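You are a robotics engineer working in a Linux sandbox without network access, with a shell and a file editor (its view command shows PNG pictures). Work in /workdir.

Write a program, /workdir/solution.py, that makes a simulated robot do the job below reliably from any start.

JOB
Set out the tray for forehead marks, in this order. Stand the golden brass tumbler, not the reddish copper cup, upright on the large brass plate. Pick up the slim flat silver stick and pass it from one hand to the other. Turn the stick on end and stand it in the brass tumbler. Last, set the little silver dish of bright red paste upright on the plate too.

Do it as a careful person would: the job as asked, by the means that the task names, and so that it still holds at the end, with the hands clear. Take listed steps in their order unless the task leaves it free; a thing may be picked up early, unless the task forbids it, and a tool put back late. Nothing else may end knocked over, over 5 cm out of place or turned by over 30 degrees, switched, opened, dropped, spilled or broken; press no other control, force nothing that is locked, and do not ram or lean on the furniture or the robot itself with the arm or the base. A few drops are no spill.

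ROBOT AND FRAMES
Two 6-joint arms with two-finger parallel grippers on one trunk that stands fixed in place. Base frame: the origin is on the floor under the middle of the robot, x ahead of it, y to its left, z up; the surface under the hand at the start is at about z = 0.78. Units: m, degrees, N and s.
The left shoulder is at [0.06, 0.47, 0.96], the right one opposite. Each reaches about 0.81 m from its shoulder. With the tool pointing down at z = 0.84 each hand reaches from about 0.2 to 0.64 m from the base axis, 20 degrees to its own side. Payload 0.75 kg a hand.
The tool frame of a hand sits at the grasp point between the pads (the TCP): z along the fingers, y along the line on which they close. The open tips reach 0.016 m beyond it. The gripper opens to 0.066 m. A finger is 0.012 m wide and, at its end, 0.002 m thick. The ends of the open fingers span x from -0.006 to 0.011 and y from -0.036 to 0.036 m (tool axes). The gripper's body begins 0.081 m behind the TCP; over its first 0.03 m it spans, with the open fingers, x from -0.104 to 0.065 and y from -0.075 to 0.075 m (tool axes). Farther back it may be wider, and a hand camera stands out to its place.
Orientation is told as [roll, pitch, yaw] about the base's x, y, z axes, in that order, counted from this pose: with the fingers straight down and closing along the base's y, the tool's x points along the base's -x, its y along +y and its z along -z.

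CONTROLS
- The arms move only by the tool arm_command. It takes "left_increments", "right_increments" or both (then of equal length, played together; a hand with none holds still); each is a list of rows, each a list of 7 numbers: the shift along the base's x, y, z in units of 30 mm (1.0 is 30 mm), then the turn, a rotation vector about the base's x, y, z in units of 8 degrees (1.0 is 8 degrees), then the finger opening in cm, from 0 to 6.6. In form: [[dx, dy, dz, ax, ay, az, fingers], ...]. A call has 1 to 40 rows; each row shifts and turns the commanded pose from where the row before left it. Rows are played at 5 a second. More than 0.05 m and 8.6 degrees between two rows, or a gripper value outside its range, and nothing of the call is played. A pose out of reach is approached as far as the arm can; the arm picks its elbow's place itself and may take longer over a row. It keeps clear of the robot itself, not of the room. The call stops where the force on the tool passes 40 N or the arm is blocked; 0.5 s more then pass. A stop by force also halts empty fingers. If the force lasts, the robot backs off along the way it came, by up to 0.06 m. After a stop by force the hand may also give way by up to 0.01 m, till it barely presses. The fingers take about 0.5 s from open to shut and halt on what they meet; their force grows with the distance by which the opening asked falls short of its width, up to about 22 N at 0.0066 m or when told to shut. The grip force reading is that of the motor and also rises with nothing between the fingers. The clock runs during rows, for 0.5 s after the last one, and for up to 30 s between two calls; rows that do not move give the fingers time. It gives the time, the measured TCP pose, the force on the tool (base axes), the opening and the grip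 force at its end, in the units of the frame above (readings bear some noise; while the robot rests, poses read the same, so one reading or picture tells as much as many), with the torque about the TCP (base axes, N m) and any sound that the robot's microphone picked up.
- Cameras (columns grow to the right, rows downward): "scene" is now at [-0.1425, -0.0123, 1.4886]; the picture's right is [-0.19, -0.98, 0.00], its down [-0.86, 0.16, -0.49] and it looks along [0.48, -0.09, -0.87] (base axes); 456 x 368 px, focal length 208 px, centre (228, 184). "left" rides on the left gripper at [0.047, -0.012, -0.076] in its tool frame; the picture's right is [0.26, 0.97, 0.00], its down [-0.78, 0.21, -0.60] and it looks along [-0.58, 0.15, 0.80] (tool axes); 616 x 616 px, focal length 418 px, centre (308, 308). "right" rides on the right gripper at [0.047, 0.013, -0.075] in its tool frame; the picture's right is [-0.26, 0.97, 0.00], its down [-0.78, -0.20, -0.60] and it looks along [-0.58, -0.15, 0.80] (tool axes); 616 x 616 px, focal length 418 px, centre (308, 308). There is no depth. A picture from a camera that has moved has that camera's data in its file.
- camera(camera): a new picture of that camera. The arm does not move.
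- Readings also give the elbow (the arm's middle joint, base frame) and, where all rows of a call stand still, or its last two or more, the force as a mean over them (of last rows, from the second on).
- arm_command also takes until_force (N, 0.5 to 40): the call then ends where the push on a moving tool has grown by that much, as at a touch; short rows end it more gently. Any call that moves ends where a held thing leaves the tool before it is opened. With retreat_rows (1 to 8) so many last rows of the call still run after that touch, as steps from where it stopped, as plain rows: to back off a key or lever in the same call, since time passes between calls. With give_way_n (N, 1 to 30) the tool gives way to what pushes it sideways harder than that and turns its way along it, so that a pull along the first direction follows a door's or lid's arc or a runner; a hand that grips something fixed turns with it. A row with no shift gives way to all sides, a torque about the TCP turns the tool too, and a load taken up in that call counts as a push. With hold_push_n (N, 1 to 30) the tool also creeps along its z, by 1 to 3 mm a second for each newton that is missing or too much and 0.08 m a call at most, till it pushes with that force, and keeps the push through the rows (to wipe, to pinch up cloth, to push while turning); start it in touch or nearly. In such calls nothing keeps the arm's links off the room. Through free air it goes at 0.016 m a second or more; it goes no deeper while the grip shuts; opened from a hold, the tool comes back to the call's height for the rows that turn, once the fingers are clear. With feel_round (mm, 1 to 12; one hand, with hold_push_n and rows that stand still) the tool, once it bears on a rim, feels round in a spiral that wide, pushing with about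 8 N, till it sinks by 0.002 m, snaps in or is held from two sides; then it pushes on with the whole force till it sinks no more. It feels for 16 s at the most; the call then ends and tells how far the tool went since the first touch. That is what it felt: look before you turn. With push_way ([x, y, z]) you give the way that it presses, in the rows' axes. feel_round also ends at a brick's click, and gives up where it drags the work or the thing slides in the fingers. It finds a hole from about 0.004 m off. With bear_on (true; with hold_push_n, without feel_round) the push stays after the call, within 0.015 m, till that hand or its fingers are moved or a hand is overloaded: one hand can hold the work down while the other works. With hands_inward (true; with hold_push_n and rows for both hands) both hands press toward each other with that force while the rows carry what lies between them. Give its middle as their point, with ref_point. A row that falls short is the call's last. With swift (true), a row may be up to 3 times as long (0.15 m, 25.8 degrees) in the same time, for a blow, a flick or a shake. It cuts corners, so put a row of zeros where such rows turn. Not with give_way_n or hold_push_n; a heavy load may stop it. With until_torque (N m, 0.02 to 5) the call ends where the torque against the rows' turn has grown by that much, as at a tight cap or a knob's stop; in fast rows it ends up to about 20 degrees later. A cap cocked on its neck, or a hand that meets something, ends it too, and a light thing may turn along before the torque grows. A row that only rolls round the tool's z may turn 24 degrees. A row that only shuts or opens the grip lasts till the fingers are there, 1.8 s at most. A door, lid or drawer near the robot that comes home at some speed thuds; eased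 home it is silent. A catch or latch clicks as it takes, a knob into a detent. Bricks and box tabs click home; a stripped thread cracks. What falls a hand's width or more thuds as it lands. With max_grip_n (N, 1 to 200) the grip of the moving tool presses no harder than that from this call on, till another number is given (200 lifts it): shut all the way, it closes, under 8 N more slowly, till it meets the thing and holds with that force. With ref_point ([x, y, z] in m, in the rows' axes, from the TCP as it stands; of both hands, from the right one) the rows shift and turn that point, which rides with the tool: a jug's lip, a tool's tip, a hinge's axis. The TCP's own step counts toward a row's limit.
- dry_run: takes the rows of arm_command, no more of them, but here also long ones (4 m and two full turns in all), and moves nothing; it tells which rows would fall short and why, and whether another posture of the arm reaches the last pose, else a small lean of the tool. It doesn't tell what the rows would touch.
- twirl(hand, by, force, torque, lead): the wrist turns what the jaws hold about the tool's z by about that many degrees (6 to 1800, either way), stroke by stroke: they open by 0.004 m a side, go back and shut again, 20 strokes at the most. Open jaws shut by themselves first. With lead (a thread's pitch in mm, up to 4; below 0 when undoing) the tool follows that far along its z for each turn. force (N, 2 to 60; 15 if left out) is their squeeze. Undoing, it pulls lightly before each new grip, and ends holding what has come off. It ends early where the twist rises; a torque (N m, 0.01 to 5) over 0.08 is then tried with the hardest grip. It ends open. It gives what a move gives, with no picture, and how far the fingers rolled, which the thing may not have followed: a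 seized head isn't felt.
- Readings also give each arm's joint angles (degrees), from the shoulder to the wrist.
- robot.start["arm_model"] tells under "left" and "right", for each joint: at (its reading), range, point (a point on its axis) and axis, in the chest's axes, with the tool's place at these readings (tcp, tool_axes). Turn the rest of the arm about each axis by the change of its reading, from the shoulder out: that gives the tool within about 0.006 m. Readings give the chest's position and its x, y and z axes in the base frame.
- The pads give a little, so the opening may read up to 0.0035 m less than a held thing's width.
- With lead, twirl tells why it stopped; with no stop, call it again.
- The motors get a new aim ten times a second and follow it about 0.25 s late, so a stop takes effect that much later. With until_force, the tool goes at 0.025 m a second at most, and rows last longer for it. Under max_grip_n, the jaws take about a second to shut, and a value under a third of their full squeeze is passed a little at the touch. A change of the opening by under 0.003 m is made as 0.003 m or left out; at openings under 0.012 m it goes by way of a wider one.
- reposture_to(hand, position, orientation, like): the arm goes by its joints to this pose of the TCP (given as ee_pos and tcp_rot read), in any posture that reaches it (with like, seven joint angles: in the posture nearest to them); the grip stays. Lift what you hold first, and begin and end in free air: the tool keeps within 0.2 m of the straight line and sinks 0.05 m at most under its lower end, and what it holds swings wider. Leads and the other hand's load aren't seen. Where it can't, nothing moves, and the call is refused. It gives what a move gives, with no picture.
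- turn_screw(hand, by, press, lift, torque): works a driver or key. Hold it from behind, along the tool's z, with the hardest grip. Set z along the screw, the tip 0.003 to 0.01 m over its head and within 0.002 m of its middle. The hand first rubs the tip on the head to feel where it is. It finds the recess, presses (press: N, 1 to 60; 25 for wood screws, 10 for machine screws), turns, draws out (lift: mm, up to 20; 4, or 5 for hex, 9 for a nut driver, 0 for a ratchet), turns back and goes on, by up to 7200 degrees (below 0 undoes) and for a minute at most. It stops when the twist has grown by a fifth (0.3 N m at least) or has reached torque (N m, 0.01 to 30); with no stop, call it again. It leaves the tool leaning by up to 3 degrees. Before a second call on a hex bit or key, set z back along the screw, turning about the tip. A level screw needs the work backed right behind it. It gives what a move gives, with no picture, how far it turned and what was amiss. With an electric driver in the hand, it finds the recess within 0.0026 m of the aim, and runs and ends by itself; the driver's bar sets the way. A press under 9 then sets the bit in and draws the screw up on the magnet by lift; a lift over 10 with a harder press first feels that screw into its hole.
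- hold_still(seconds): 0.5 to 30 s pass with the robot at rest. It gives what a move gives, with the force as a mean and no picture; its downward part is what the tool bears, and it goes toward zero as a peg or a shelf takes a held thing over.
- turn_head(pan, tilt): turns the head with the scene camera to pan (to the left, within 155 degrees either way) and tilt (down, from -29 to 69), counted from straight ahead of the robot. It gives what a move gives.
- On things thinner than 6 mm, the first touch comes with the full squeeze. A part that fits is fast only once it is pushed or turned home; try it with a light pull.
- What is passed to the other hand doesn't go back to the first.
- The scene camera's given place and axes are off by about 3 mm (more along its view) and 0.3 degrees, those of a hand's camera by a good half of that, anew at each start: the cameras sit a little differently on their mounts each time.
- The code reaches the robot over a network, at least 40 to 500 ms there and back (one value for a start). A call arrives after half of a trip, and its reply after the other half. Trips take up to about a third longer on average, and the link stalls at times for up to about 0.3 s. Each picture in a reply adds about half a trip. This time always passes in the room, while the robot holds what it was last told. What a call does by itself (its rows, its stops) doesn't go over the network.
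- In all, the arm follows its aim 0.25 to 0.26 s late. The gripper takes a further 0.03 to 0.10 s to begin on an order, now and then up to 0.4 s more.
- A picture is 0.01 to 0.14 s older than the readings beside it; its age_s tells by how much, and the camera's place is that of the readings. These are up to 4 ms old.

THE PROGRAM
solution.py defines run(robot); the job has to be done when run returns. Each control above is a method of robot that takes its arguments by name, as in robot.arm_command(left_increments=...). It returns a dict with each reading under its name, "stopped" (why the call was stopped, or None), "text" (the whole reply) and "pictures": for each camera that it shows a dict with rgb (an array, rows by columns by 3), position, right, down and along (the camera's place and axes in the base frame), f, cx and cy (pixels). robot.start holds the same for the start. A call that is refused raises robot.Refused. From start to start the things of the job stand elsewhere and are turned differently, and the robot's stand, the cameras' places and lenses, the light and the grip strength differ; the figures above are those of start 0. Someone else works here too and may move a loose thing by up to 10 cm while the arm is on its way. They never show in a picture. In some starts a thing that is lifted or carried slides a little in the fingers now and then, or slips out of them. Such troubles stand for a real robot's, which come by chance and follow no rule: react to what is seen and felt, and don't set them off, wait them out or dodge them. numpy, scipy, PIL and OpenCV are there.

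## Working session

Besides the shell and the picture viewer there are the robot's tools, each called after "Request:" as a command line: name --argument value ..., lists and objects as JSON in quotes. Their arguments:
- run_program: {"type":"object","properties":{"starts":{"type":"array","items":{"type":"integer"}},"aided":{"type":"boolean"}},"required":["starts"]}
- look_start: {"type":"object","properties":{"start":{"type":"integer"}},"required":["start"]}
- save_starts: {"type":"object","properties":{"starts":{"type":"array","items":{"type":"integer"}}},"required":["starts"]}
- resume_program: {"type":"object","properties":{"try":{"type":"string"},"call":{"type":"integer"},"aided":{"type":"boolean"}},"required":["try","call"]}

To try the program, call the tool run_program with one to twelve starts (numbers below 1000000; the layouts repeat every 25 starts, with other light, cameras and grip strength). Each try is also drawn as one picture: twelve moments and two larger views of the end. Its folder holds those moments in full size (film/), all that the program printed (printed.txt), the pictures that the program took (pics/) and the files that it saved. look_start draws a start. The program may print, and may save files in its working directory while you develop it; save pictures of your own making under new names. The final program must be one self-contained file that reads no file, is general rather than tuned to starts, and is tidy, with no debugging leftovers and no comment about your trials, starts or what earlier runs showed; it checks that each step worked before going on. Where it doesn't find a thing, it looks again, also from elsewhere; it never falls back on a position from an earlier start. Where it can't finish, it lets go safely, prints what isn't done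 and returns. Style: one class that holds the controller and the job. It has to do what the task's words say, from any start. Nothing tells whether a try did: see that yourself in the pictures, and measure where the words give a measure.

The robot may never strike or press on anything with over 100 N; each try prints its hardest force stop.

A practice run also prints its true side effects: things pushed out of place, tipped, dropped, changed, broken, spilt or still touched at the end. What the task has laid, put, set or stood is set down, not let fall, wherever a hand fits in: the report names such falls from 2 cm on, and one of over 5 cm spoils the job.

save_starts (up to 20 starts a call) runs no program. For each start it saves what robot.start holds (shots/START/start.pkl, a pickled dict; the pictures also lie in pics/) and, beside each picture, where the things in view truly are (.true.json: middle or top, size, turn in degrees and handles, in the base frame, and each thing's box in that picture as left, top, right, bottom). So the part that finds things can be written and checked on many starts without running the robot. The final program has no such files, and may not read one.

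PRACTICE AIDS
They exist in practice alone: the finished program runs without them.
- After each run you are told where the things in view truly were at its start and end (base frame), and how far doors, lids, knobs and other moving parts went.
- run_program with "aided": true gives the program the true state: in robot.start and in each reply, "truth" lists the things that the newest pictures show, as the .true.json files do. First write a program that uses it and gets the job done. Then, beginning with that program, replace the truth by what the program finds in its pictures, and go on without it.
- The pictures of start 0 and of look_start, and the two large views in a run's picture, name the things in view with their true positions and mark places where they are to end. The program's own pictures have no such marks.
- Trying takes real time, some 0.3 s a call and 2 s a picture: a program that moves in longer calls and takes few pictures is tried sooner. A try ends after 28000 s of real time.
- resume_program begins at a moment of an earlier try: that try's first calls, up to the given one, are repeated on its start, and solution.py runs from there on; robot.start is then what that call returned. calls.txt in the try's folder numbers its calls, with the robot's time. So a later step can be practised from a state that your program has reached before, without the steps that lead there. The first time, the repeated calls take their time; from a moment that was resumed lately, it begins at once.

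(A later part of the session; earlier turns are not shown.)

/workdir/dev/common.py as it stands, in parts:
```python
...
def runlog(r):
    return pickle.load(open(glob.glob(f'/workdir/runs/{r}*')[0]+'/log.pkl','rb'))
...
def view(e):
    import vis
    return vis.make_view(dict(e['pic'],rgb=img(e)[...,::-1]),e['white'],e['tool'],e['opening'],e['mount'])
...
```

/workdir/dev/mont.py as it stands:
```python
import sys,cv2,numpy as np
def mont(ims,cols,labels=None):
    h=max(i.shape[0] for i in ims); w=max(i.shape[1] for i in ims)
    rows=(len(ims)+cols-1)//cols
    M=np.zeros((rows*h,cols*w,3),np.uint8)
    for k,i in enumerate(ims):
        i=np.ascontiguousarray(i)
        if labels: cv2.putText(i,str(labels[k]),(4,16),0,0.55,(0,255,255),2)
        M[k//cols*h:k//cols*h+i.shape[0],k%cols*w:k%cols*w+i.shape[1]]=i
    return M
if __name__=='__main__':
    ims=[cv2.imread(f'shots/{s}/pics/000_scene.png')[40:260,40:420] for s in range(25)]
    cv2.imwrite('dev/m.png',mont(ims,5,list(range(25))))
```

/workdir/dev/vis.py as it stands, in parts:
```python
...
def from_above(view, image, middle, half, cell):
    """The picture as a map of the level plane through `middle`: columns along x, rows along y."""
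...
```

View /workdir/dev/m.png

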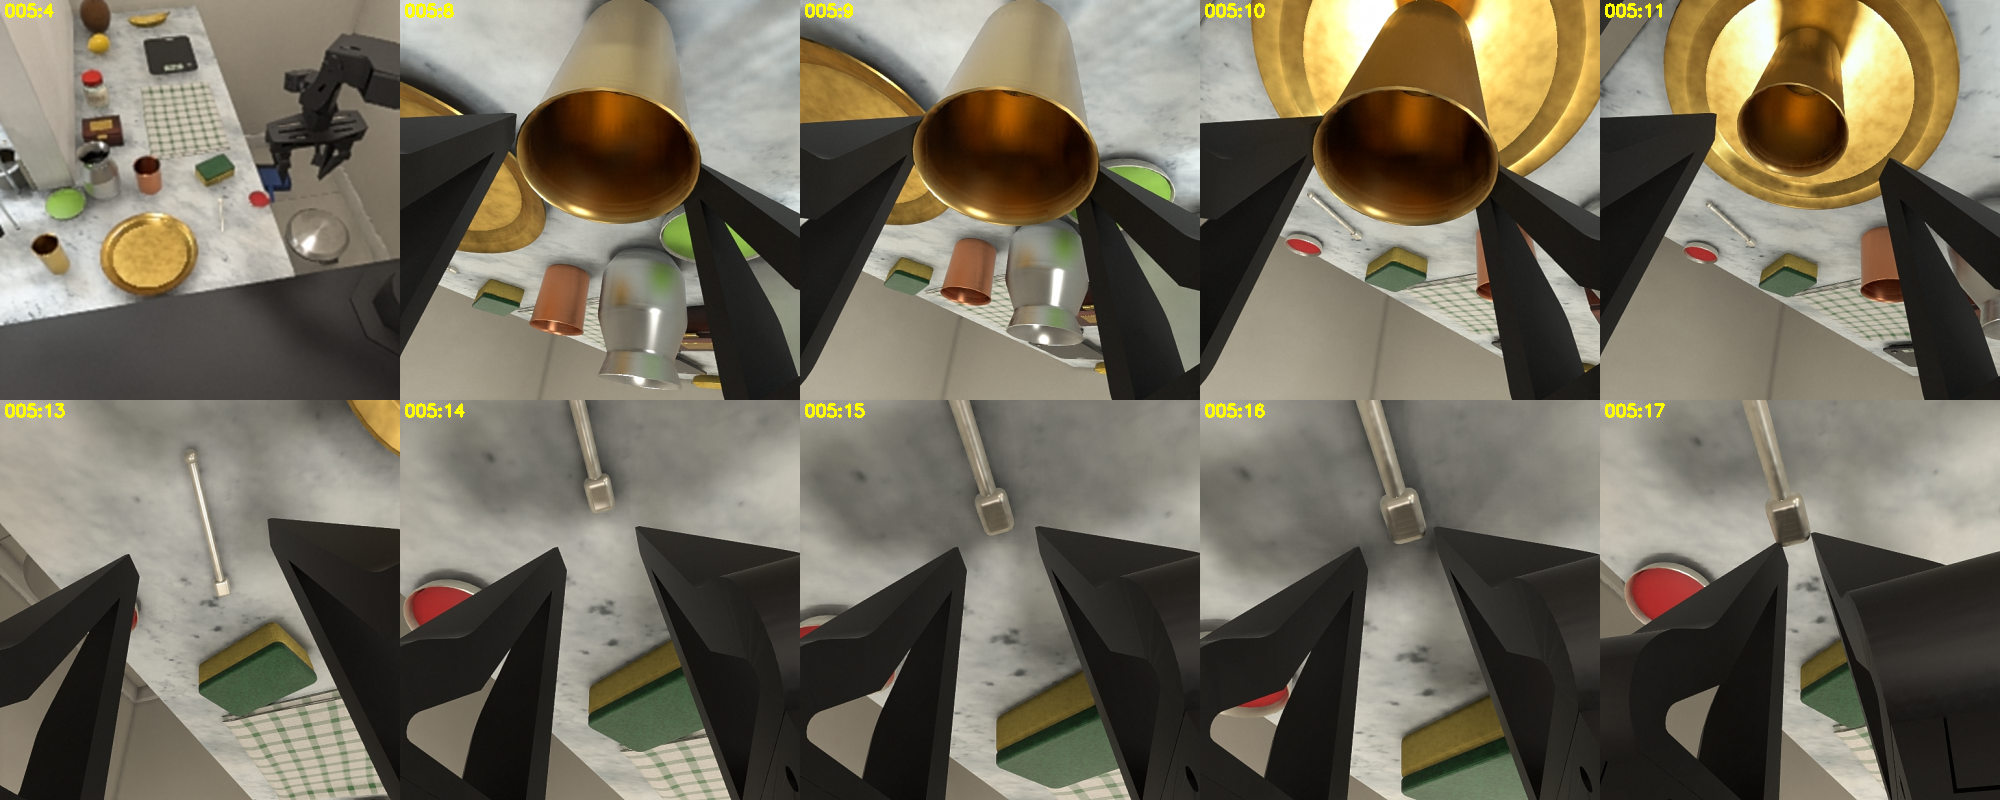

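```bash
cd /workdir && cat dev/vis.py
```

```text
from types import SimpleNamespace

import cv2
import numpy as np
from scipy.ndimage import gaussian_filter1d, map_coordinates
from scipy.optimize import least_squares
from scipy.spatial.transform import Rotation

UP = np.array([0.0, 0.0, 1.0])
COUNTER = 0.78
OPEN = 0.066

PLATE = SimpleNamespace(name="plate", radius=0.1143, height=0.0225, least_score=0.45)
TUMBLER = SimpleNamespace(name="tumbler", radius=0.0285, height=0.092, least_score=0.6)
DISH = SimpleNamespace(name="dish", radius=0.0257, height=0.011, least_score=0.45)

FINGER_OUTLINE = np.array([[[0.0079, 0.0026, 0.0162], [0.0125, 0.0114, -0.0056]],
                           [[0.0080, -0.0001, 0.0156], [-0.0016, -0.0003, 0.0152]],
                           [[-0.0010, -0.0003, 0.0166], [-0.0087, 0.0018, -0.0054]]])
FINGER_HULL = np.array([[0.009, -0.001, 0.017], [-0.003, -0.001, 0.017], [0.009, 0.003, 0.017],
                        [0.022, -0.001, -0.045], [0.022, 0.026, -0.045],
                        [-0.024, 0.003, -0.060], [-0.024, 0.026, -0.060]])


def unit(v):
    return v / np.linalg.norm(v, axis=-1, keepdims=True)


def ramp(x, zero, one):
    return np.clip((x - zero) / (one - zero), 0.0, 1.0)


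def project(view, points):
    """Pixel (column, row) of points in the base frame."""
    local = (np.asarray(points) - view.origin) @ view.axes.T
    return local[..., :2] / np.maximum(local[..., 2:], 1e-3) * view.f + view.centre


def sample(image, pixels):
    return map_coordinates(image, [pixels[..., 1], pixels[..., 0]], order=1, mode="nearest")


def visible(view, pixels):
    return map_coordinates(view.free, [pixels[..., 1], pixels[..., 0]], order=0, cval=0) > 0


def from_above(view, image, middle, half, cell):
    """The picture as a map of the level plane through `middle`: columns along x, rows along y."""
    corner = middle - [half, half, 0.0] - view.origin
    camera = np.array([[view.f, 0, view.centre[0]], [0, view.f, view.centre[1]], [0, 0, 1]])
    to_pixels = camera @ view.axes @ np.column_stack([[cell, 0, 0], [0, cell, 0], corner])
    size = int(2 * half / cell) + 1
    blur = 0.35 * cell * view.f / np.linalg.norm(middle - view.origin)
    flags = cv2.WARP_INVERSE_MAP | cv2.INTER_LINEAR
    ahead = np.add.outer(np.arange(size) * to_pixels[2, 1], np.arange(size) * to_pixels[2, 0]) > -to_pixels[2, 2]
    seen = cv2.warpPerspective(view.free, to_pixels, (size, size), flags=flags) * ahead
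    return cv2.warpPerspective(cv2.GaussianBlur(image, (0, 0), blur), to_pixels, (size, size), flags=flags), seen


def white_point(rgb):
    """Colour of the pale, neutral counter that fills much of a picture."""
    pixels = rgb[::4, ::4].reshape(-1, 3).astype(np.float32)
    top, low = pixels.max(axis=1), pixels.min(axis=1)
    pale = (low > 0.68 * top) & (top < 250)
    return np.median(pixels[pale & (top >= np.percentile(top[pale], 65))], axis=0)


def colour_maps(rgb):
    hue, saturation, _ = cv2.split(cv2.cvtColor(cv2.GaussianBlur(rgb, (0, 0), 0.7), cv2.COLOR_RGB2HSV))
    hue = (hue + 180) % 360 - 180
    brass = ramp(hue, 17, 26) * ramp(hue, 72, 62) * ramp(saturation, 0.18, 0.34)
    red = ramp(hue, -24, -14) * ramp(hue, 14, 8) * ramp(saturation, 0.3, 0.5)
    return brass, red, ramp(saturation, 0.42, 0.28)


def edge_points(view, channel, pixels, normals, reach):
    """For each pixel, the steepest rise of `channel` along its normal, and whether it can be trusted."""
    offsets = np.linspace(-reach, reach, 2 * int(2 * reach) + 1)
    profile = sample(channel, pixels[:, None] + offsets[:, None] * normals[:, None])
    rise = gaussian_filter1d(profile, max(1.6, reach / 4), axis=1, order=1, mode="nearest")
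    best = rise.argmax(axis=1)
    found = pixels + offsets[best, None] * normals
    strength = rise.max(axis=1)
    good = (best > 0) & (best < len(offsets) - 1) & visible(view, found + 2 * normals) & visible(view, found - 2 * normals)
    return found, good & (strength > 0.2 * np.median(strength))


def ring_mean(view, image, middle, half, cell, inner, outer):
    """Map of the mean of `image` over a level ring round each place; NaN where too little of it shows."""
    top, seen = from_above(view, image, middle, half + outer, cell)
    steps = np.arange(-int(outer / cell), int(outer / cell) + 1) * cell
    radius = np.hypot(*np.meshgrid(steps, steps))
    kernel = ((radius >= inner) & (radius <= outer)).astype(np.float32)
    kernel /= kernel.sum()
    total, share = (cv2.filter2D(m.astype(np.float32), -1, kernel) for m in (top * seen, seen))
    mean = np.where(share > 0.3, total / np.maximum(share, 0.01), np.nan)
    first = int(round(outer / cell))
    size = int(2 * half / cell) + 1
    return mean[first:first + size, first:first + size]


def spot_round(view, thing, near, half):
    """Best match for a round thing's rim within `half` of `near`, at the height of `near`."""
    cell = thing.radius / 14
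    half = round(half / cell) * cell + 1e-6

    def mean(image, inner, outer, below=0.0):
        return ring_mean(view, image, near - below * UP, half, cell, inner * thing.radius, outer * thing.radius)

    if thing is PLATE:
        score = mean(view.brass, 0.78, 0.95) - mean(view.brass, 1.07, 1.21)
    elif thing is DISH:
        score = mean(view.red, 0.0, 0.86) - mean(view.red, 1.14, 1.5)
    else:
        shade = view.log[..., 1] + view.log[..., 2]
        mouth = (mean(shade, 1.14, 1.36) - mean(shade, 0.0, 0.86)) / 2
        score = np.minimum(mouth, 1.5) * mean(view.brass, 0.0, 0.57, below=0.025)
    score = cv2.GaussianBlur(np.nan_to_num(score), (0, 0), 1.0)
    row, column = np.unravel_index(score.argmax(), score.shape)
    return near + [column * cell - half, row * cell - half, 0.0], score.max()


def circle(centre, lean, radius, count=96):
    angles = np.linspace(0, 2 * np.pi, count, endpoint=False)
    flat = radius * np.column_stack([np.cos(angles), np.sin(angles), np.zeros(count)])
    return centre + Rotation.from_rotvec([lean[0], lean[1], 0.0]).apply(flat)


def fit_round(view, thing, guess, height_doubt, lean_doubt):
    """Fits the rim to the picture's edges. Gives its centre, its lean and the share of it that fitted."""
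    red, green, blue = cv2.split(view.log)
    channel = {"plate": blue - red, "tumbler": blue, "dish": green - red}[thing.name]
    state = np.r_[guess, 0.0, 0.0]
    size = view.f * thing.radius / np.linalg.norm(guess - view.origin)
    for reach in (0.2, 0.14, 0.08, 0.04, 0.03):
        reach = max(2.0, reach * size * (0.6 if thing is PLATE else 1.0))
        pixels = project(view, circle(state[:3], state[3:], thing.radius))
        along = np.roll(pixels, -1, axis=0) - np.roll(pixels, 1, axis=0)
        normals = unit(along[:, ::-1] * [-1, 1])
        found, good = edge_points(view, channel, pixels, normals, reach)

        def misses(x):
            return np.sum((project(view, circle(x[:3], x[3:], thing.radius)) - found) * normals, axis=1)[good]

        def residuals(x):
            scaled = misses(x) / (0.25 * reach)
            robust = np.sign(scaled) * np.sqrt(np.log1p(scaled ** 2))
            return np.r_[0.5 * robust, (x[:3] - guess) / [0.05, 0.05, height_doubt], x[3:] / lean_doubt]

        state = least_squares(residuals, state, x_scale=[1, 1, 1, 30, 30], method="lm").x
    fitted = np.abs(misses(state)) < max(1.0, 0.02 * size)
    return SimpleNamespace(centre=state[:3], lean=state[3:], support=fitted.sum() / len(good),
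                           shown=visible(view, pixels).mean(), found=found[good])


def finger_points(points, side, opening):
    return (points + [0.0, opening / 2, 0.0]) * [1, side, 1]


def make_view(picture, white, tool=None, opening=None, mount=np.zeros(3)):
    rgb = picture["rgb"].astype(np.float32) / white
    view = SimpleNamespace(origin=np.array(picture["position"], float), f=picture["f"], rgb=rgb,
                           axes=np.array([picture[k] for k in ("right", "down", "along")], float),
                           centre=np.array([picture["cx"], picture["cy"]]) - 0.5,
                           log=np.log(rgb + 0.06), free=np.ones(rgb.shape[:2], np.float32))
    view.brass, view.red, view.grey = colour_maps(rgb)
    if tool is not None:
        view.tcp, view.tool = tool
        view.origin += view.tool @ mount
        for side in (-1, 1):
            outline = project(view, view.tcp + finger_points(FINGER_HULL, side, opening) @ view.tool.T)
            cv2.fillConvexPoly(view.free, cv2.convexHull(outline.astype(np.int32)), 0.0)
    return view


def camera_offset(view, opening):
    """How far the hand camera sits from its stated place (tool axes), from the outline of the fingers."""
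    steps = np.linspace(0.15, 0.9, 12)[:, None]
    points, ahead = [], []
    for side in (-1, 1):
        for start, end in finger_points(FINGER_OUTLINE, side, opening):
            points.append(start + steps * (end - start))
            ahead.append(points[-1] + 0.05 * (end - start))
    points, ahead = np.vstack(points), np.vstack(ahead)

    def pixels(local, offset):
        return project(view, view.tcp + (local - offset) @ view.tool.T)

    whole = SimpleNamespace(free=np.ones_like(view.free))
    offset = np.zeros(3)
    normals = unit((pixels(ahead, offset) - pixels(points, offset))[:, ::-1] * [-1, 1])
    normals *= np.repeat([1, -1, -1, -1, 1, 1], len(steps))[:, None]
    for reach in (20, 12, 6, 3):
        found, good = edge_points(whole, view.log[..., 0], pixels(points, offset), normals, reach)

        def misses(x):
            return np.r_[np.sum((pixels(points, x) - found) * normals, axis=1)[good], x / 0.002]

        offset = least_squares(misses, offset, loss="cauchy", f_scale=reach / 4, x_scale=0.001).x
    return offset, found, good, normals, points


STICK_LENGTH = 0.107
STICK_AXIS_HEIGHT = 0.004


def turned(image, degrees, centre, size):
    """`image` resampled so that the direction `degrees` runs along the columns, with `centre` in the middle."""
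    c, s = np.cos(np.radians(degrees)), np.sin(np.radians(degrees))
    turn = np.array([[c, -s], [s, c]])
    warp = np.column_stack([turn, centre - turn @ ((np.array(size) - 1) / 2)])
    return cv2.warpAffine(image, warp, size, flags=cv2.WARP_INVERSE_MAP | cv2.INTER_LINEAR), warp


def ridge(image, usable, flank, length):
    """How much brighter each level stretch of `length` cells is than both its flanks."""
    smooth = cv2.blur(image, (length, 3))
    above, below = np.roll(smooth, flank, axis=0), np.roll(smooth, -flank, axis=0)
    clear = cv2.erode(usable, np.ones((2 * flank + 3, length), np.uint8)) > 0.9
    return np.where(clear, np.clip(smooth - np.maximum(above, below), -0.06, 0.16), 0.0).astype(np.float32)


def spot_stick(view, near, half):
    """The lying stick within `half` of `near`: its middle, the heading of its head, and how well it matched."""
    cell = 0.001
    top, seen = from_above(view, view.log[..., 1], near, half + 0.06, cell)
    grey = from_above(view, view.grey, near, half + 0.06, cell)[0]
    size = top.shape[::-1]
    middle = (np.array(size) - 1) / 2
    best = (-1.0, None, None)
    for degrees in range(0, 180, 3):
        image, warp = turned(np.dstack([top, seen.astype(np.float32), grey]), degrees, middle, size)
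        score = cv2.blur(ridge(image[..., 0], image[..., 1], 6, 9) * image[..., 2], (87, 1))
        _, value, _, place = cv2.minMaxLoc(score)
        if value > best[0]:
            best = (value, degrees, warp @ [*place, 1])
    value, degrees, place = best
    return near + np.r_[(place - middle) * cell, 0.0], degrees, value


def stick_template(length, cell):
    """The stick from above, head towards the last column: bright on the dark seam round it."""
    x, y = np.meshgrid(np.arange(-0.066, 0.0661, cell), np.arange(-0.013, 0.0131, cell))
    shaft = np.maximum(np.abs(y) - 0.003, np.abs(x) - length / 2)
    head = np.maximum(np.abs(y) - 0.006, np.abs(x - length / 2 + 0.007) - 0.007)
    distance = np.minimum(shaft, head)
    inside = ramp(distance, 0.0005, -0.0005) * ramp(distance, -0.0045, -0.002)
    seam = ramp(distance, 0.0, 0.001) * ramp(distance, 0.005, 0.002)
    return (inside / inside.sum() - seam / seam.sum()).astype(np.float32)


def fit_stick(view, guess, degrees):
    cell = 0.0005
    top, seen = from_above(view, view.log[..., 1], guess, 0.11, cell)
    middle = (np.array(top.shape) - 1) / 2
    seen = seen.astype(np.float32)
    level = cv2.GaussianBlur(top * seen, (0, 0), 7) / np.maximum(cv2.GaussianBlur(seen, (0, 0), 7), 0.01)
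    relief = np.tanh((top - level) / 0.12) * cv2.erode(seen, np.ones((5, 5)))
    fits = []
    for flip in (0, 180):
        best = (-1.0,)
        for heading in degrees + flip + np.arange(-3, 3.1, 1.0):
            image, warp = turned(relief, heading, middle, (385, 71))
            for length in STICK_LENGTH * np.arange(0.92, 1.09, 0.02):
                template = stick_template(length, cell)
                _, value, _, place = cv2.minMaxLoc(cv2.matchTemplate(image, template, cv2.TM_CCORR))
                if value > best[0]:
                    place = warp @ np.r_[place + (np.array(template.shape[::-1]) - 1) / 2, 1]
                    best = (value, heading, length, guess + np.r_[(place - middle) * cell, 0.0])
        fits.append(best)
    worse, best = sorted(fits, key=lambda fit: fit[0])
    value, heading, length, centre = best
    axis = np.array([np.cos(np.radians(heading)), np.sin(np.radians(heading)), 0.0])
    shown = visible(view, project(view, centre + np.linspace(-0.55, 0.55, 23)[:, None] * length * axis))
    return SimpleNamespace(centre=centre, heading=heading, axis=axis, length=length, match=value,
                           margin=value - worse[0], whole=shown.all())
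```

```bash
cd /workdir && cat dev/job.py dev/dbg.py dev/build.py dev/common.py dev/show.py
```

```text
FINGERTIPS = np.array([0.003, 0.0, 0.016])
SHOULDER = {"left": np.array([0.06, 0.47, 0.96]), "right": np.array([0.06, -0.47, 0.96])}
PARK = {"left": np.array([0.27, 0.27, 1.04]), "right": np.array([0.27, -0.27, 1.04])}
PLATE_FLOOR = 0.008


def orientation(yaw, tilt):
    """Tool axes with the camera facing `yaw` and the fingers leaning that way by `tilt` from straight down."""
    return Rotation.from_euler("yz", [-tilt, yaw], degrees=True).as_matrix() @ np.diag([-1.0, 1.0, -1.0])


def level(heading):
    return np.array([np.cos(np.radians(heading)), np.sin(np.radians(heading)), 0.0])


def heading_of(vector):
    return np.degrees(np.arctan2(vector[1], vector[0]))


def apart(a, b):
    return np.linalg.norm((a - b)[:2])


class Setback(Exception):
    """A step did not work out and has to be tried afresh."""


class TrayJob:
    def __init__(self, robot):
        self.robot = robot
        self.readings = robot.start
        self.angles = {hand: np.zeros(2) for hand in SHOULDER}
        self.opening = {hand: OPEN for hand in SHOULDER}
        self.white = {name: white_point(picture["rgb"]) for name, picture in robot.start["pictures"].items()}
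        self.mount = {hand: np.zeros(3) for hand in SHOULDER}
        for hand in SHOULDER:
            self.mount[hand] = camera_offset(self.view_of(hand, robot.start["pictures"][hand]), self.width(hand))[0]

    # Moving

    def position(self, hand):
        return np.array(self.readings[hand + "_ee_pos"])

    def rotation(self, hand):
        turn = Rotation.from_euler("xyz", self.readings[hand + "_tcp_rot"], degrees=True)
        return turn.as_matrix() @ orientation(0, 0)

    def width(self, hand):
        return self.readings[hand + "_grip_width"]

    def play(self, hand, steps):
        """Plays steps of (shift in m, turn in degrees)."""
        for first in range(0, len(steps), 40):
            rows = [[*(np.asarray(step[:3]) / 0.03), *(np.asarray(step[3:]) / 8), 100 * self.opening[hand]]
                    for step in steps[first:first + 40]]
            self.readings = self.robot.arm_command(**{hand + "_increments": np.round(rows, 4).tolist()})
            if self.readings["stopped"]:
                raise Setback(self.readings["stopped"])

    def move(self, hand, target, angles=None, speed=0.15, tolerance=0.005):
        """Goes straight to a pose, then makes up for what the soft joints fell short."""
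        angles = self.angles[hand] if angles is None else np.array(angles, float)
        for _ in range(4):
            start, before = self.position(hand), self.angles[hand]
            askew = Rotation.from_matrix(self.rotation(hand) @ orientation(*before).T).as_rotvec()
            turn = np.linalg.norm(angles - before) + np.degrees(np.linalg.norm(askew))
            count = int(np.ceil(1.5 * max(np.linalg.norm(target - start) / (0.2 * speed), turn / 8)))
            shares = np.linspace(0, 1, count + 1)
            shares = shares * shares * (3 - 2 * shares)
            turns = Rotation.from_rotvec(np.outer(1 - shares, askew)) * Rotation.from_matrix(
                [orientation(*(before + share * (angles - before))) for share in shares])
            steps = np.column_stack([np.outer(np.diff(shares), target - start),
                                     (turns[1:] * turns[:-1].inv()).as_rotvec(degrees=True)])
            self.angles[hand] = angles
            self.play(hand, [*steps, np.zeros(6)])
            if np.linalg.norm(target - self.position(hand)) < tolerance:
                break

    def move_tips(self, hand, point, gap=0.0, angles=None, **how):
        """Puts the fingertips `gap` short of a point."""
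        axes = orientation(*(self.angles[hand] if angles is None else angles))
        self.move(hand, point - axes @ (FINGERTIPS + [0, 0, gap]), angles, **how)

    def from_tips(self, hand, point):
        """Where a point lies from the fingertips, in the tool's axes."""
        return (point - self.position(hand)) @ self.rotation(hand) - FINGERTIPS

    def grip(self, hand, opening):
        self.opening[hand] = opening
        self.play(hand, np.zeros((4, 6)))

    def touch_down(self, hand, travel):
        """Lowers the hand in small steps till it stops following, then eases off. False if it met nothing."""
        step, start, behind = 0.002, self.position(hand)[2], 0.0
        while start - self.position(hand)[2] < travel:
            before = self.position(hand)[2]
            self.play(hand, [[0, 0, -step, 0, 0, 0], np.zeros(6)])
            sunk = before - self.position(hand)[2]
            behind = behind + step - sunk if sunk < 0.7 * step else 0.0
            if behind > 0.0034:
                self.play(hand, [[0, 0, behind - 0.0005, 0, 0, 0]])
                return True
        return False

    def park(self, hand):
        here = self.position(hand)
        if here[2] < 0.95:
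            self.move(hand, np.r_[here[:2], 0.97], tolerance=0.02)
        self.move(hand, PARK[hand], tolerance=0.03, speed=0.2)

    # Looking

    def view_of(self, camera, picture):
        if camera == "scene":
            return make_view(picture, self.white[camera])
        tool = (self.position(camera), self.rotation(camera))
        return make_view(picture, self.white[camera], tool, self.width(camera), self.mount[camera])

    def look(self, camera):
        return self.view_of(camera, self.robot.camera(camera=camera)["pictures"][camera])

    def see(self, view, thing, near, half):
        """The rim of a round thing in one view, or None."""
        guess, score = spot_round(view, thing, near, half)
        if score < thing.least_score:
            return None
        doubts = (0.01, 0.05) if hasattr(view, "tool") else (0.002, 0.005)
        fit = fit_round(view, thing, guess, *doubts)
        return fit if fit.support > 0.35 else None

    def find(self, thing):
        fit = self.see(self.look("scene"), thing, np.array([0.4, 0.05, COUNTER + thing.height]), 0.45)
        if fit is None:
            raise Setback(f"the {thing.name} is not to be seen")
        return fit.centre

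    def survey_plate(self, hand, spot, angles):
        """Where this hand, held over `spot`, finds the middle of the plate's floor."""
        self.move_tips(hand, np.r_[spot[:2], 0.95] - 0.07 * level(angles[0]), angles=angles, tolerance=0.015)
        view = self.look(hand)
        fit = self.see(view, PLATE, self.plate, 0.12)
        if fit is None:
            raise Setback("the plate is not where it was")
        upright = Rotation.from_rotvec([*-fit.lean, 0.0])
        return view.tcp + upright.apply(fit.centre - view.tcp) + (PLATE_FLOOR - PLATE.height) * UP, view

    # Round things

    def close_in(self, hand, thing, rim, angles):
        """Brings the open fingertips to just over the rim, centred on it."""
        self.move_tips(hand, rim, 0.06, angles, tolerance=0.012)
        gap, half = 0.06, 0.12
        for _ in range(10):
            fit = self.see(self.look(hand), thing, rim, half)
            if fit is None:
                raise Setback(f"the {thing.name} is not where it was")
            rim, half = fit.centre, 0.04
            off = self.from_tips(hand, rim)
            if gap < 0.01 and abs(off[0]) < 0.003 and abs(off[1]) < 0.0013:
                return rim
            if np.hypot(*off[:2]) < 0.4 * gap:
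                gap = max(0.007, gap - 0.035)
            self.move_tips(hand, rim, gap, speed=0.08, tolerance=0.002 if gap < 0.01 else 0.005)
        raise Setback(f"the fingers do not line up with the {thing.name}")

    def place_tumbler(self):
        self.plate = self.find(PLATE)
        yaw = heading_of(self.plate - SHOULDER["left"])
        shift = -0.038 * level(yaw)
        angles = (yaw, 18.0)
        floor, _ = self.survey_plate("left", self.plate + shift, angles)
        self.park("left")
        rim = self.close_in("left", TUMBLER, self.find(TUMBLER), angles)
        self.move_tips("left", rim, -0.02, speed=0.05, tolerance=0.003)
        self.look("left")
        self.grip("left", 0.046)
        lift = 0.043 * UP
        self.move("left", self.position("left") + lift, speed=0.08)
        self.look("left")
        goal = floor + shift + TUMBLER.height * UP
        self.move_tips("left", goal + 0.035 * UP, -0.02, speed=0.12)
        self.look("left")
        self.move_tips("left", goal + 0.008 * UP, -0.02, speed=0.05, tolerance=0.003)
        self.touch_down("left", 0.025)
        self.grip("left", OPEN)
        self.move_tips("left", goal, 0.06, speed=0.08, tolerance=0.02)
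        self.tumbler = self.see(self.look("left"), TUMBLER, goal, 0.05).centre
        self.park("left")

    def pick_stick(self):
        hand = "right"
        self.move(hand, np.array([0.24, -0.19, 1.02]), (0, 0), tolerance=0.02)
        view = self.look(hand)
        centre, heading, _ = spot_stick(view, np.array([0.37, -0.2, COUNTER + STICK_AXIS_HEIGHT]), 0.2)
        stick = self.cheat(fit_stick(view, centre, heading))
        self.opening[hand] = 0.05
        self.move_tips(hand, stick.centre - 0.03 * stick.axis, 0.09, (self.wrist_yaw(hand, stick.heading), 0), tolerance=0.015)
        view = self.look(hand)
        stick = fit_stick(view, *spot_stick(view, stick.centre, 0.1)[:2])
        self.opening[hand] = 0.028
        for gap in (0.04, 0.014):
            point = stick.centre + (stick.length / 2 - 0.053) * stick.axis
            self.move_tips(hand, point, gap, (self.wrist_yaw(hand, stick.heading), 0), speed=0.08, tolerance=0.004)
            stick = fit_stick(self.look(hand), stick.centre, stick.heading)
        point = stick.centre + (stick.length / 2 - 0.053) * stick.axis
        self.move_tips(hand, point, 0.005, speed=0.08, tolerance=0.004)
        self.touch_down(hand, 0.03)
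        view = self.look(hand)
        stick = fit_stick(view, np.r_[stick.centre[:2], view.tcp[2] - 0.012], stick.heading)
        head = self.from_tips(hand, stick.centre + (stick.length / 2 - 0.007) * stick.axis) * [1, 0, 1] + FINGERTIPS
        self.grip(hand, 0.0)
        self.move(hand, self.position(hand) + 0.06 * UP, speed=0.08)
        self.look(hand)
        return head

    def wrist_yaw(self, hand, heading):
        """The yaw nearest to `heading` that the wrist can turn to."""
        arm = heading_of(self.position(hand) - SHOULDER[hand])
        return arm + np.clip((heading - arm + 180) % 360 - 180, -165, 165)

    def pass_stick(self, head):
        place = np.array([0.34, -0.09, 0.92])
        self.move("right", place - orientation(90, 38) @ head, (90, 38), speed=0.1)
        head = self.position("right") + self.rotation("right") @ head
        self.opening["left"] = 0.04
        for gap in (0.06, 0.03, 0.01):
            self.move_tips("left", head, gap, (-90, 52), tolerance=0.003)
            self.look("left")
        self.look("right")
        self.move_tips("left", head, -0.012, tolerance=0.003)
        self.look("left")
        self.grip("left", 0.0)
        self.look("left")
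        self.grip("right", 0.03)
        self.move("right", self.position("right") - 0.07 * self.rotation("right")[:, 2], speed=0.08, tolerance=0.02)
        self.park("right")

    def stand_stick(self):
        angles = (heading_of(self.tumbler - SHOULDER["left"]), 10)
        self.look("left")
        self.move("left", np.array([0.33, -0.02, 1.0]), angles, speed=0.1)
        self.look("left")
        self.move_tips("left", self.tumbler, 0.12, speed=0.1)
        self.look("left")
        self.move_tips("left", self.tumbler, 0.1, speed=0.1)
        self.look("left")
        self.look("scene")

    def run(self):
        for hand in SHOULDER:
            self.park(hand)
        self.place_tumbler()
        self.pass_stick(self.pick_stick())
        self.stand_stick()


def run(robot):
    TrayJob(robot).run()


# ---- development logging (not part of the final program) ----
import pickle, sys, traceback, zlib
np.set_printoptions(precision=4, suppress=True, linewidth=200)
_LOG = []
def _who(n=2):
    f = sys._getframe(n); names = []
    while f and len(names) < 3:
        if f.f_code.co_name not in ('w', 'look', 'play', '<listcomp>'): names.append(f.f_code.co_name)
        f = f.f_back
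    return '<'.join(names[:2])
def _fmt(r):
    if isinstance(r, SimpleNamespace):
        return '{' + ' '.join(f'{k}={_fmt(v)}' for k, v in vars(r).items() if k not in ('found', 'axis') and np.size(v) < 5) + '}'
    if isinstance(r, (float, np.floating)): return '%.3f' % r
    if isinstance(r, tuple): return '(' + ', '.join(_fmt(x) for x in r) + ')'
    return str(r)
def _wrapf(name):
    if name not in globals(): return
    f = globals()[name]
    def w(*a, **k):
        r = f(*a, **k); print('     ', name, getattr(a[1], 'name', ''), _fmt(r)); return r
    globals()[name] = w
for _n in ('spot_round', 'fit_round', 'spot_stick', 'fit_stick', 'fit_head', 'fit_hanging', 'fit_lying'): _wrapf(_n)
_view_of = TrayJob.view_of
def w(self, camera, picture):
    v = _view_of(self, camera, picture)
    h = camera != 'scene'
    _LOG.append(dict(camera=camera, who=_who(), pic={k: x for k, x in picture.items() if k != 'rgb'}, png=cv2.imencode('.png', picture['rgb'][..., ::-1])[1], white=self.white[camera],
                     tool=(v.tcp, v.tool) if h else None, opening=self.width(camera) if h else None, mount=self.mount[camera] if h else np.zeros(3),
                     readings={k: x for k, x in self.readings.items() if k not in ('pictures', 'text')}))
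    print('  PIC', len(_LOG) - 1, camera, _who()); return v
TrayJob.view_of = w
_play = TrayJob.play
def w(self, hand, steps, *a, **k):
    try: _play(self, hand, steps, *a, **k)
    finally:
        r = self.readings
        print('%6.1f' % r['clock'], hand[0], _who(), len(steps), np.round(np.sum(steps, axis=0)[:3] * 1e3, 1), '->', np.round(self.position(hand) * 1e3, 1), 'w%.1f' % (self.width(hand) * 1e3), 'g', r[hand + '_grasp_force'], 'F', r[hand + '_force'], r['stopped'] or '',
              *[l for l in r['text'].split('\n') if not l.startswith(('left', 'right', 'clock', 'chest', 'head', 'stopped'))])
TrayJob.play = w
def _cheat(self, s):
    t = [t for t in self.robot.start.get('truth', []) if 'stick' in t['name']]
    if t:
        s.centre = np.array(t[0]['centre']); s.heading = t[0]['yaw'] + 180; s.axis = level(s.heading)
    return s
TrayJob.cheat = _cheat
_run = run
def run(robot):
    try: _run(robot)
    except Exception: print(traceback.format_exc())
    finally: pickle.dump(_LOG, open('log.pkl', 'wb'))
import sys
s=open('/workdir/dev/vis.py').read()+'\n\n'+open('/workdir/dev/job.py').read()
if 'dbg' in sys.argv: s+=open('/workdir/dev/dbg.py').read()
open('/workdir/solution.py','w').write(s); compile(s,'solution.py','exec')
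import numpy as np, pickle, json, cv2, sys, glob
from scipy.spatial.transform import Rotation as Rot
sys.path.insert(0,'/workdir/dev'); sys.path.insert(0,'/workdir')
from mont import mont
np.set_printoptions(precision=4,suppress=True,linewidth=170)
R0=np.diag([-1.,1,-1])
def rpy(r,p,y): return Rot.from_euler('xyz',[r,p,y],degrees=True).as_matrix()@R0
def start(s): return pickle.load(open(f'/workdir/shots/{s}/start.pkl','rb'))
def truth(s):
    T={}
    for c in ('scene','left','right'):
        for t in json.load(open(f'/workdir/shots/{s}/pics/000_{c}.true.json'))['things']:
            T.setdefault(t['name'],t)
    return T
def bgr(p): return np.ascontiguousarray(p['rgb'][...,::-1])
def runlog(r):
    return pickle.load(open(glob.glob(f'/workdir/runs/{r}*')[0]+'/log.pkl','rb'))
def img(e): return cv2.imdecode(e['png'],1)
def view(e):
    import vis
    return vis.make_view(dict(e['pic'],rgb=img(e)[...,::-1]),e['white'],e['tool'],e['opening'],e['mount'])
def dots(im,U,c=(255,255,0),r=1):
    for u in np.reshape(U,(-1,2)): cv2.circle(im,tuple(np.round(u).astype(int).tolist()),r,c,-1)
# show.py size cols run:idx,idx ...
from common import *
size,cols=int(sys.argv[1]),int(sys.argv[2]); ims=[];lab=[]
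for a in sys.argv[3:]:
    r,ix=a.split(':'); L=runlog(r)
    for i in ix.split(','):
        im=img(L[int(i)])
        if im.shape[0]<400: im=im[20:260,108:348]
        ims.append(cv2.resize(im,(size,size),interpolation=cv2.INTER_AREA if im.shape[0]>size else cv2.INTER_CUBIC)); lab.append(r+':'+i)
cv2.imwrite('/workdir/dev/m.png',mont(ims,cols,lab))
```

```bash
cd /workdir && ls runs/ && cd dev && python3 show.py 400 4 005:11,12,13,14,15,16,17,18 && grep -n "pick_stick\|PIC\|fit_stick\|spot_stick" ../runs/005*/printed.txt | sed -n 1,80p | cut -c1-220
```

```text
003_start0
004_start0
004_start1
005_start0
1:  PIC 0 left __init__<run
2:  PIC 1 right __init__<run
5:  PIC 2 scene find<place_tumbler
9:  PIC 3 left survey_plate<place_tumbler
13:  PIC 4 scene find<place_tumbler
17:  PIC 5 left close_in<place_tumbler
21:  PIC 6 left close_in<place_tumbler
26:  PIC 7 left close_in<place_tumbler
30:  PIC 8 left place_tumbler<run
34:  PIC 9 left place_tumbler<run
37:  PIC 10 left place_tumbler<run
49:  PIC 11 left place_tumbler<run
54:  55.7 r move<pick_stick 6 [-31.4  81.3 -20.5] -> [ 236.5 -194.4 1023.4] w66.0 g 0.1 F [-6.0, -12.7, -4.2] 
55:  PIC 12 right pick_stick<run
56:      spot_stick  ([ 0.4102 -0.1699  0.784 ], 171, 0.160)
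57:      fit_stick  {centre=[ 0.4039 -0.1684  0.784 ] heading=351.000 length=0.103 match=0.691 margin=0.127 whole=True}
59:  PIC 13 right pick_stick<run
60:      spot_stick  ([ 0.4149 -0.1694  0.784 ], 171, 0.160)
61:      fit_stick  {centre=[ 0.4068 -0.1691  0.784 ] heading=351.000 length=0.105 match=0.644 margin=0.089 whole=True}
63:  PIC 14 right pick_stick<run
64:      fit_stick  {centre=[ 0.4106 -0.1684  0.784 ] heading=348.000 length=0.098 match=0.371 margin=0.010 whole=False}
67:  PIC 15 right pick_stick<run
68:      fit_stick  {centre=[ 0.4149 -0.1716  0.784 ] heading=345.000 length=0.103 match=0.375 margin=0.039 whole=False}
70:  69.1 r touch_down<pick_stick 2 [ 0.  0. -2.] -> [ 413.  -173.8  801.2] w28.1 g 0.0 F [-3.9, -2.6, 5.0] 
71:  70.3 r touch_down<pick_stick 2 [ 0.  0. -2.] -> [ 413.7 -173.4  799.3] w28.1 g 0.1 F [0.0, -0.7, 5.8] 
72:  71.5 r touch_down<pick_stick 2 [ 0.  0. -2.] -> [ 413.5 -173.6  797.8] w28.1 g 0.1 F [-1.6, -1.5, 5.6] 
73:  72.7 r touch_down<pick_stick 2 [ 0.  0. -2.] -> [ 413.9 -173.1  797. ] w27.6 g 0.1 F [-2.3, -1.9, 9.3] 
74:  73.8 r touch_down<pick_stick 2 [ 0.  0. -2.] -> [ 414.  -173.   796.9] w27.3 g 0.0 F [-1.3, 0.1, 12.9] 
75:  75.0 r touch_down<pick_stick 2 [ 0.  0. -2.] -> [ 414.1 -172.8  796.9] w26.9 g 0.1 F [-2.2, -1.2, 15.2] 
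76:  76.0 r touch_down<pick_stick 1 [0.  0.  4.6] -> [ 414.1 -172.8  796.9] w26.9 g 0.1 F [-5.0, -2.6, 9.9] 
77:  PIC 16 right pick_stick<run
78:      fit_stick  {centre=[ 0.389  -0.1636  0.7849] heading=347.000 length=0.098 match=0.291 margin=0.012 whole=False}
79:  78.4 r grip<pick_stick 4 [0. 0. 0.] -> [ 414.2 -172.5  797. ] w11.0 g 21.8 F [-3.6, -2.6, 7.9] 
80:  80.6 r move<pick_stick 7 [ 0.  0. 60.] -> [ 408.8 -178.2  833.5] w11.0 g 22.1 F [-1.4, -1.7, -9.8] 
81:  82.2 r move<pick_stick 4 [ 5.4  5.7 23.5] -> [ 415.3 -172.3  855.9] w11.0 g 21.9 F [-1.7, -1.6, -9.5] 
82:  PIC 17 right pick_stick<run
87:  PIC 18 left pass_stick<run
89:  PIC 19 left pass_stick<run
91:  PIC 20 left pass_stick<run
92:  PIC 21 right pass_stick<run
94:  PIC 22 left pass_stick<run
96:  PIC 23 left pass_stick<run
100:  PIC 24 left stand_stick<run
102:  PIC 25 left stand_stick<run
105:  PIC 26 left stand_stick<run
109:  PIC 27 left stand_stick<run
110:  PIC 28 scene stand_stick<run
```

View /workdir/dev/m.png

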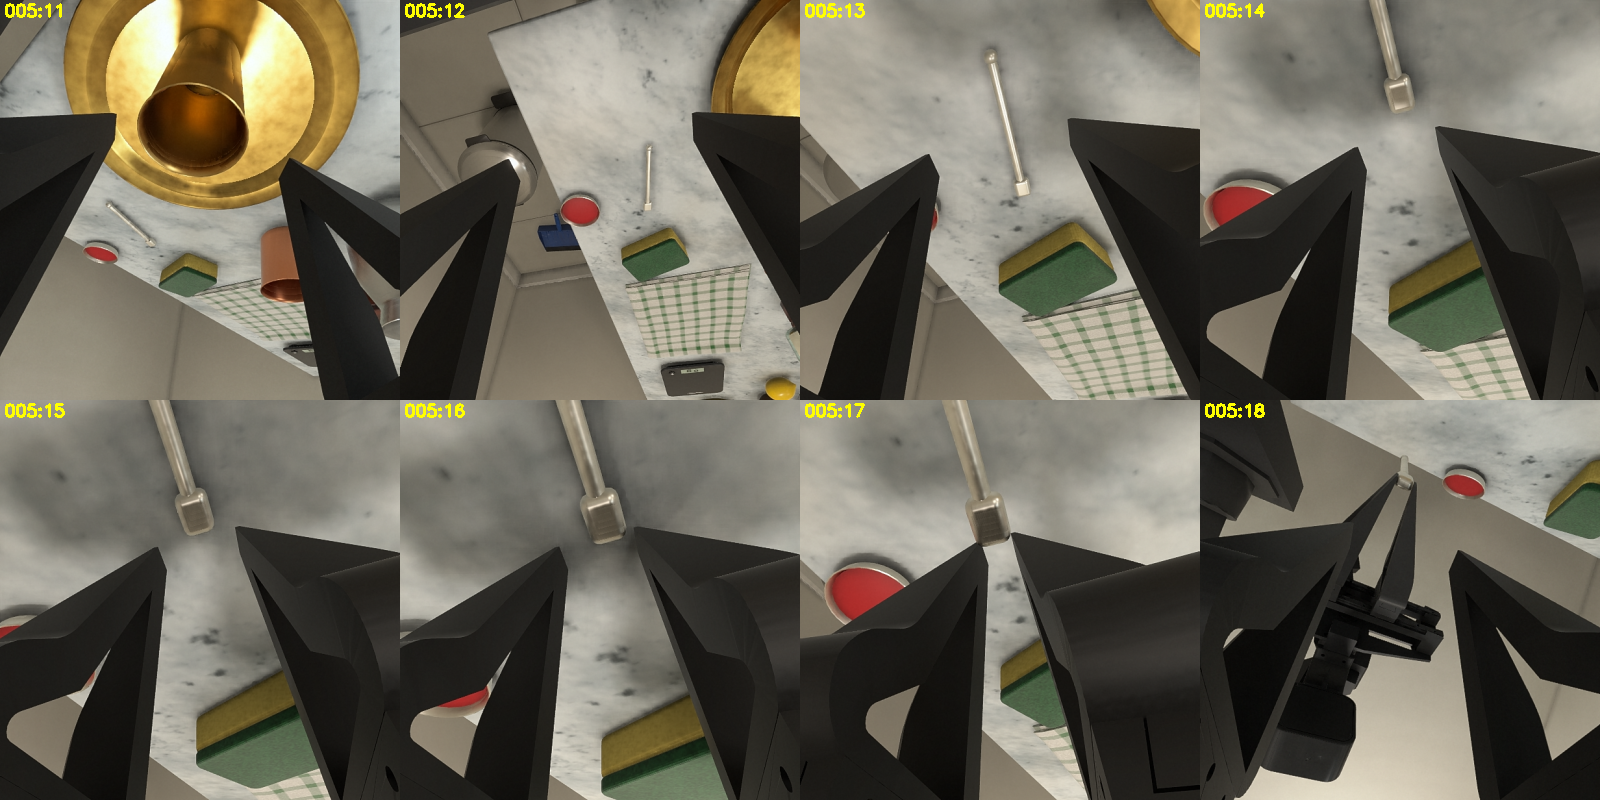

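```bash
cd /workdir/dev && cat > b1.py <<'E'
from common import *
import vis
L=runlog('005'); ims=[]
for i in (12,13,14,15):
    v=view(L[i]); top,seen=vis.from_above(v,v.rgb,np.array([0.42,-0.17,0.784]),0.13,0.0006)
    ims.append((np.clip(top[...,::-1]*170*seen[...,None],0,255)).astype(np.uint8))
cv2.imwrite('m.png',mont(ims,4,['12','13','14','15']))
E
python3 b1.py
```

```text
(no output)
```

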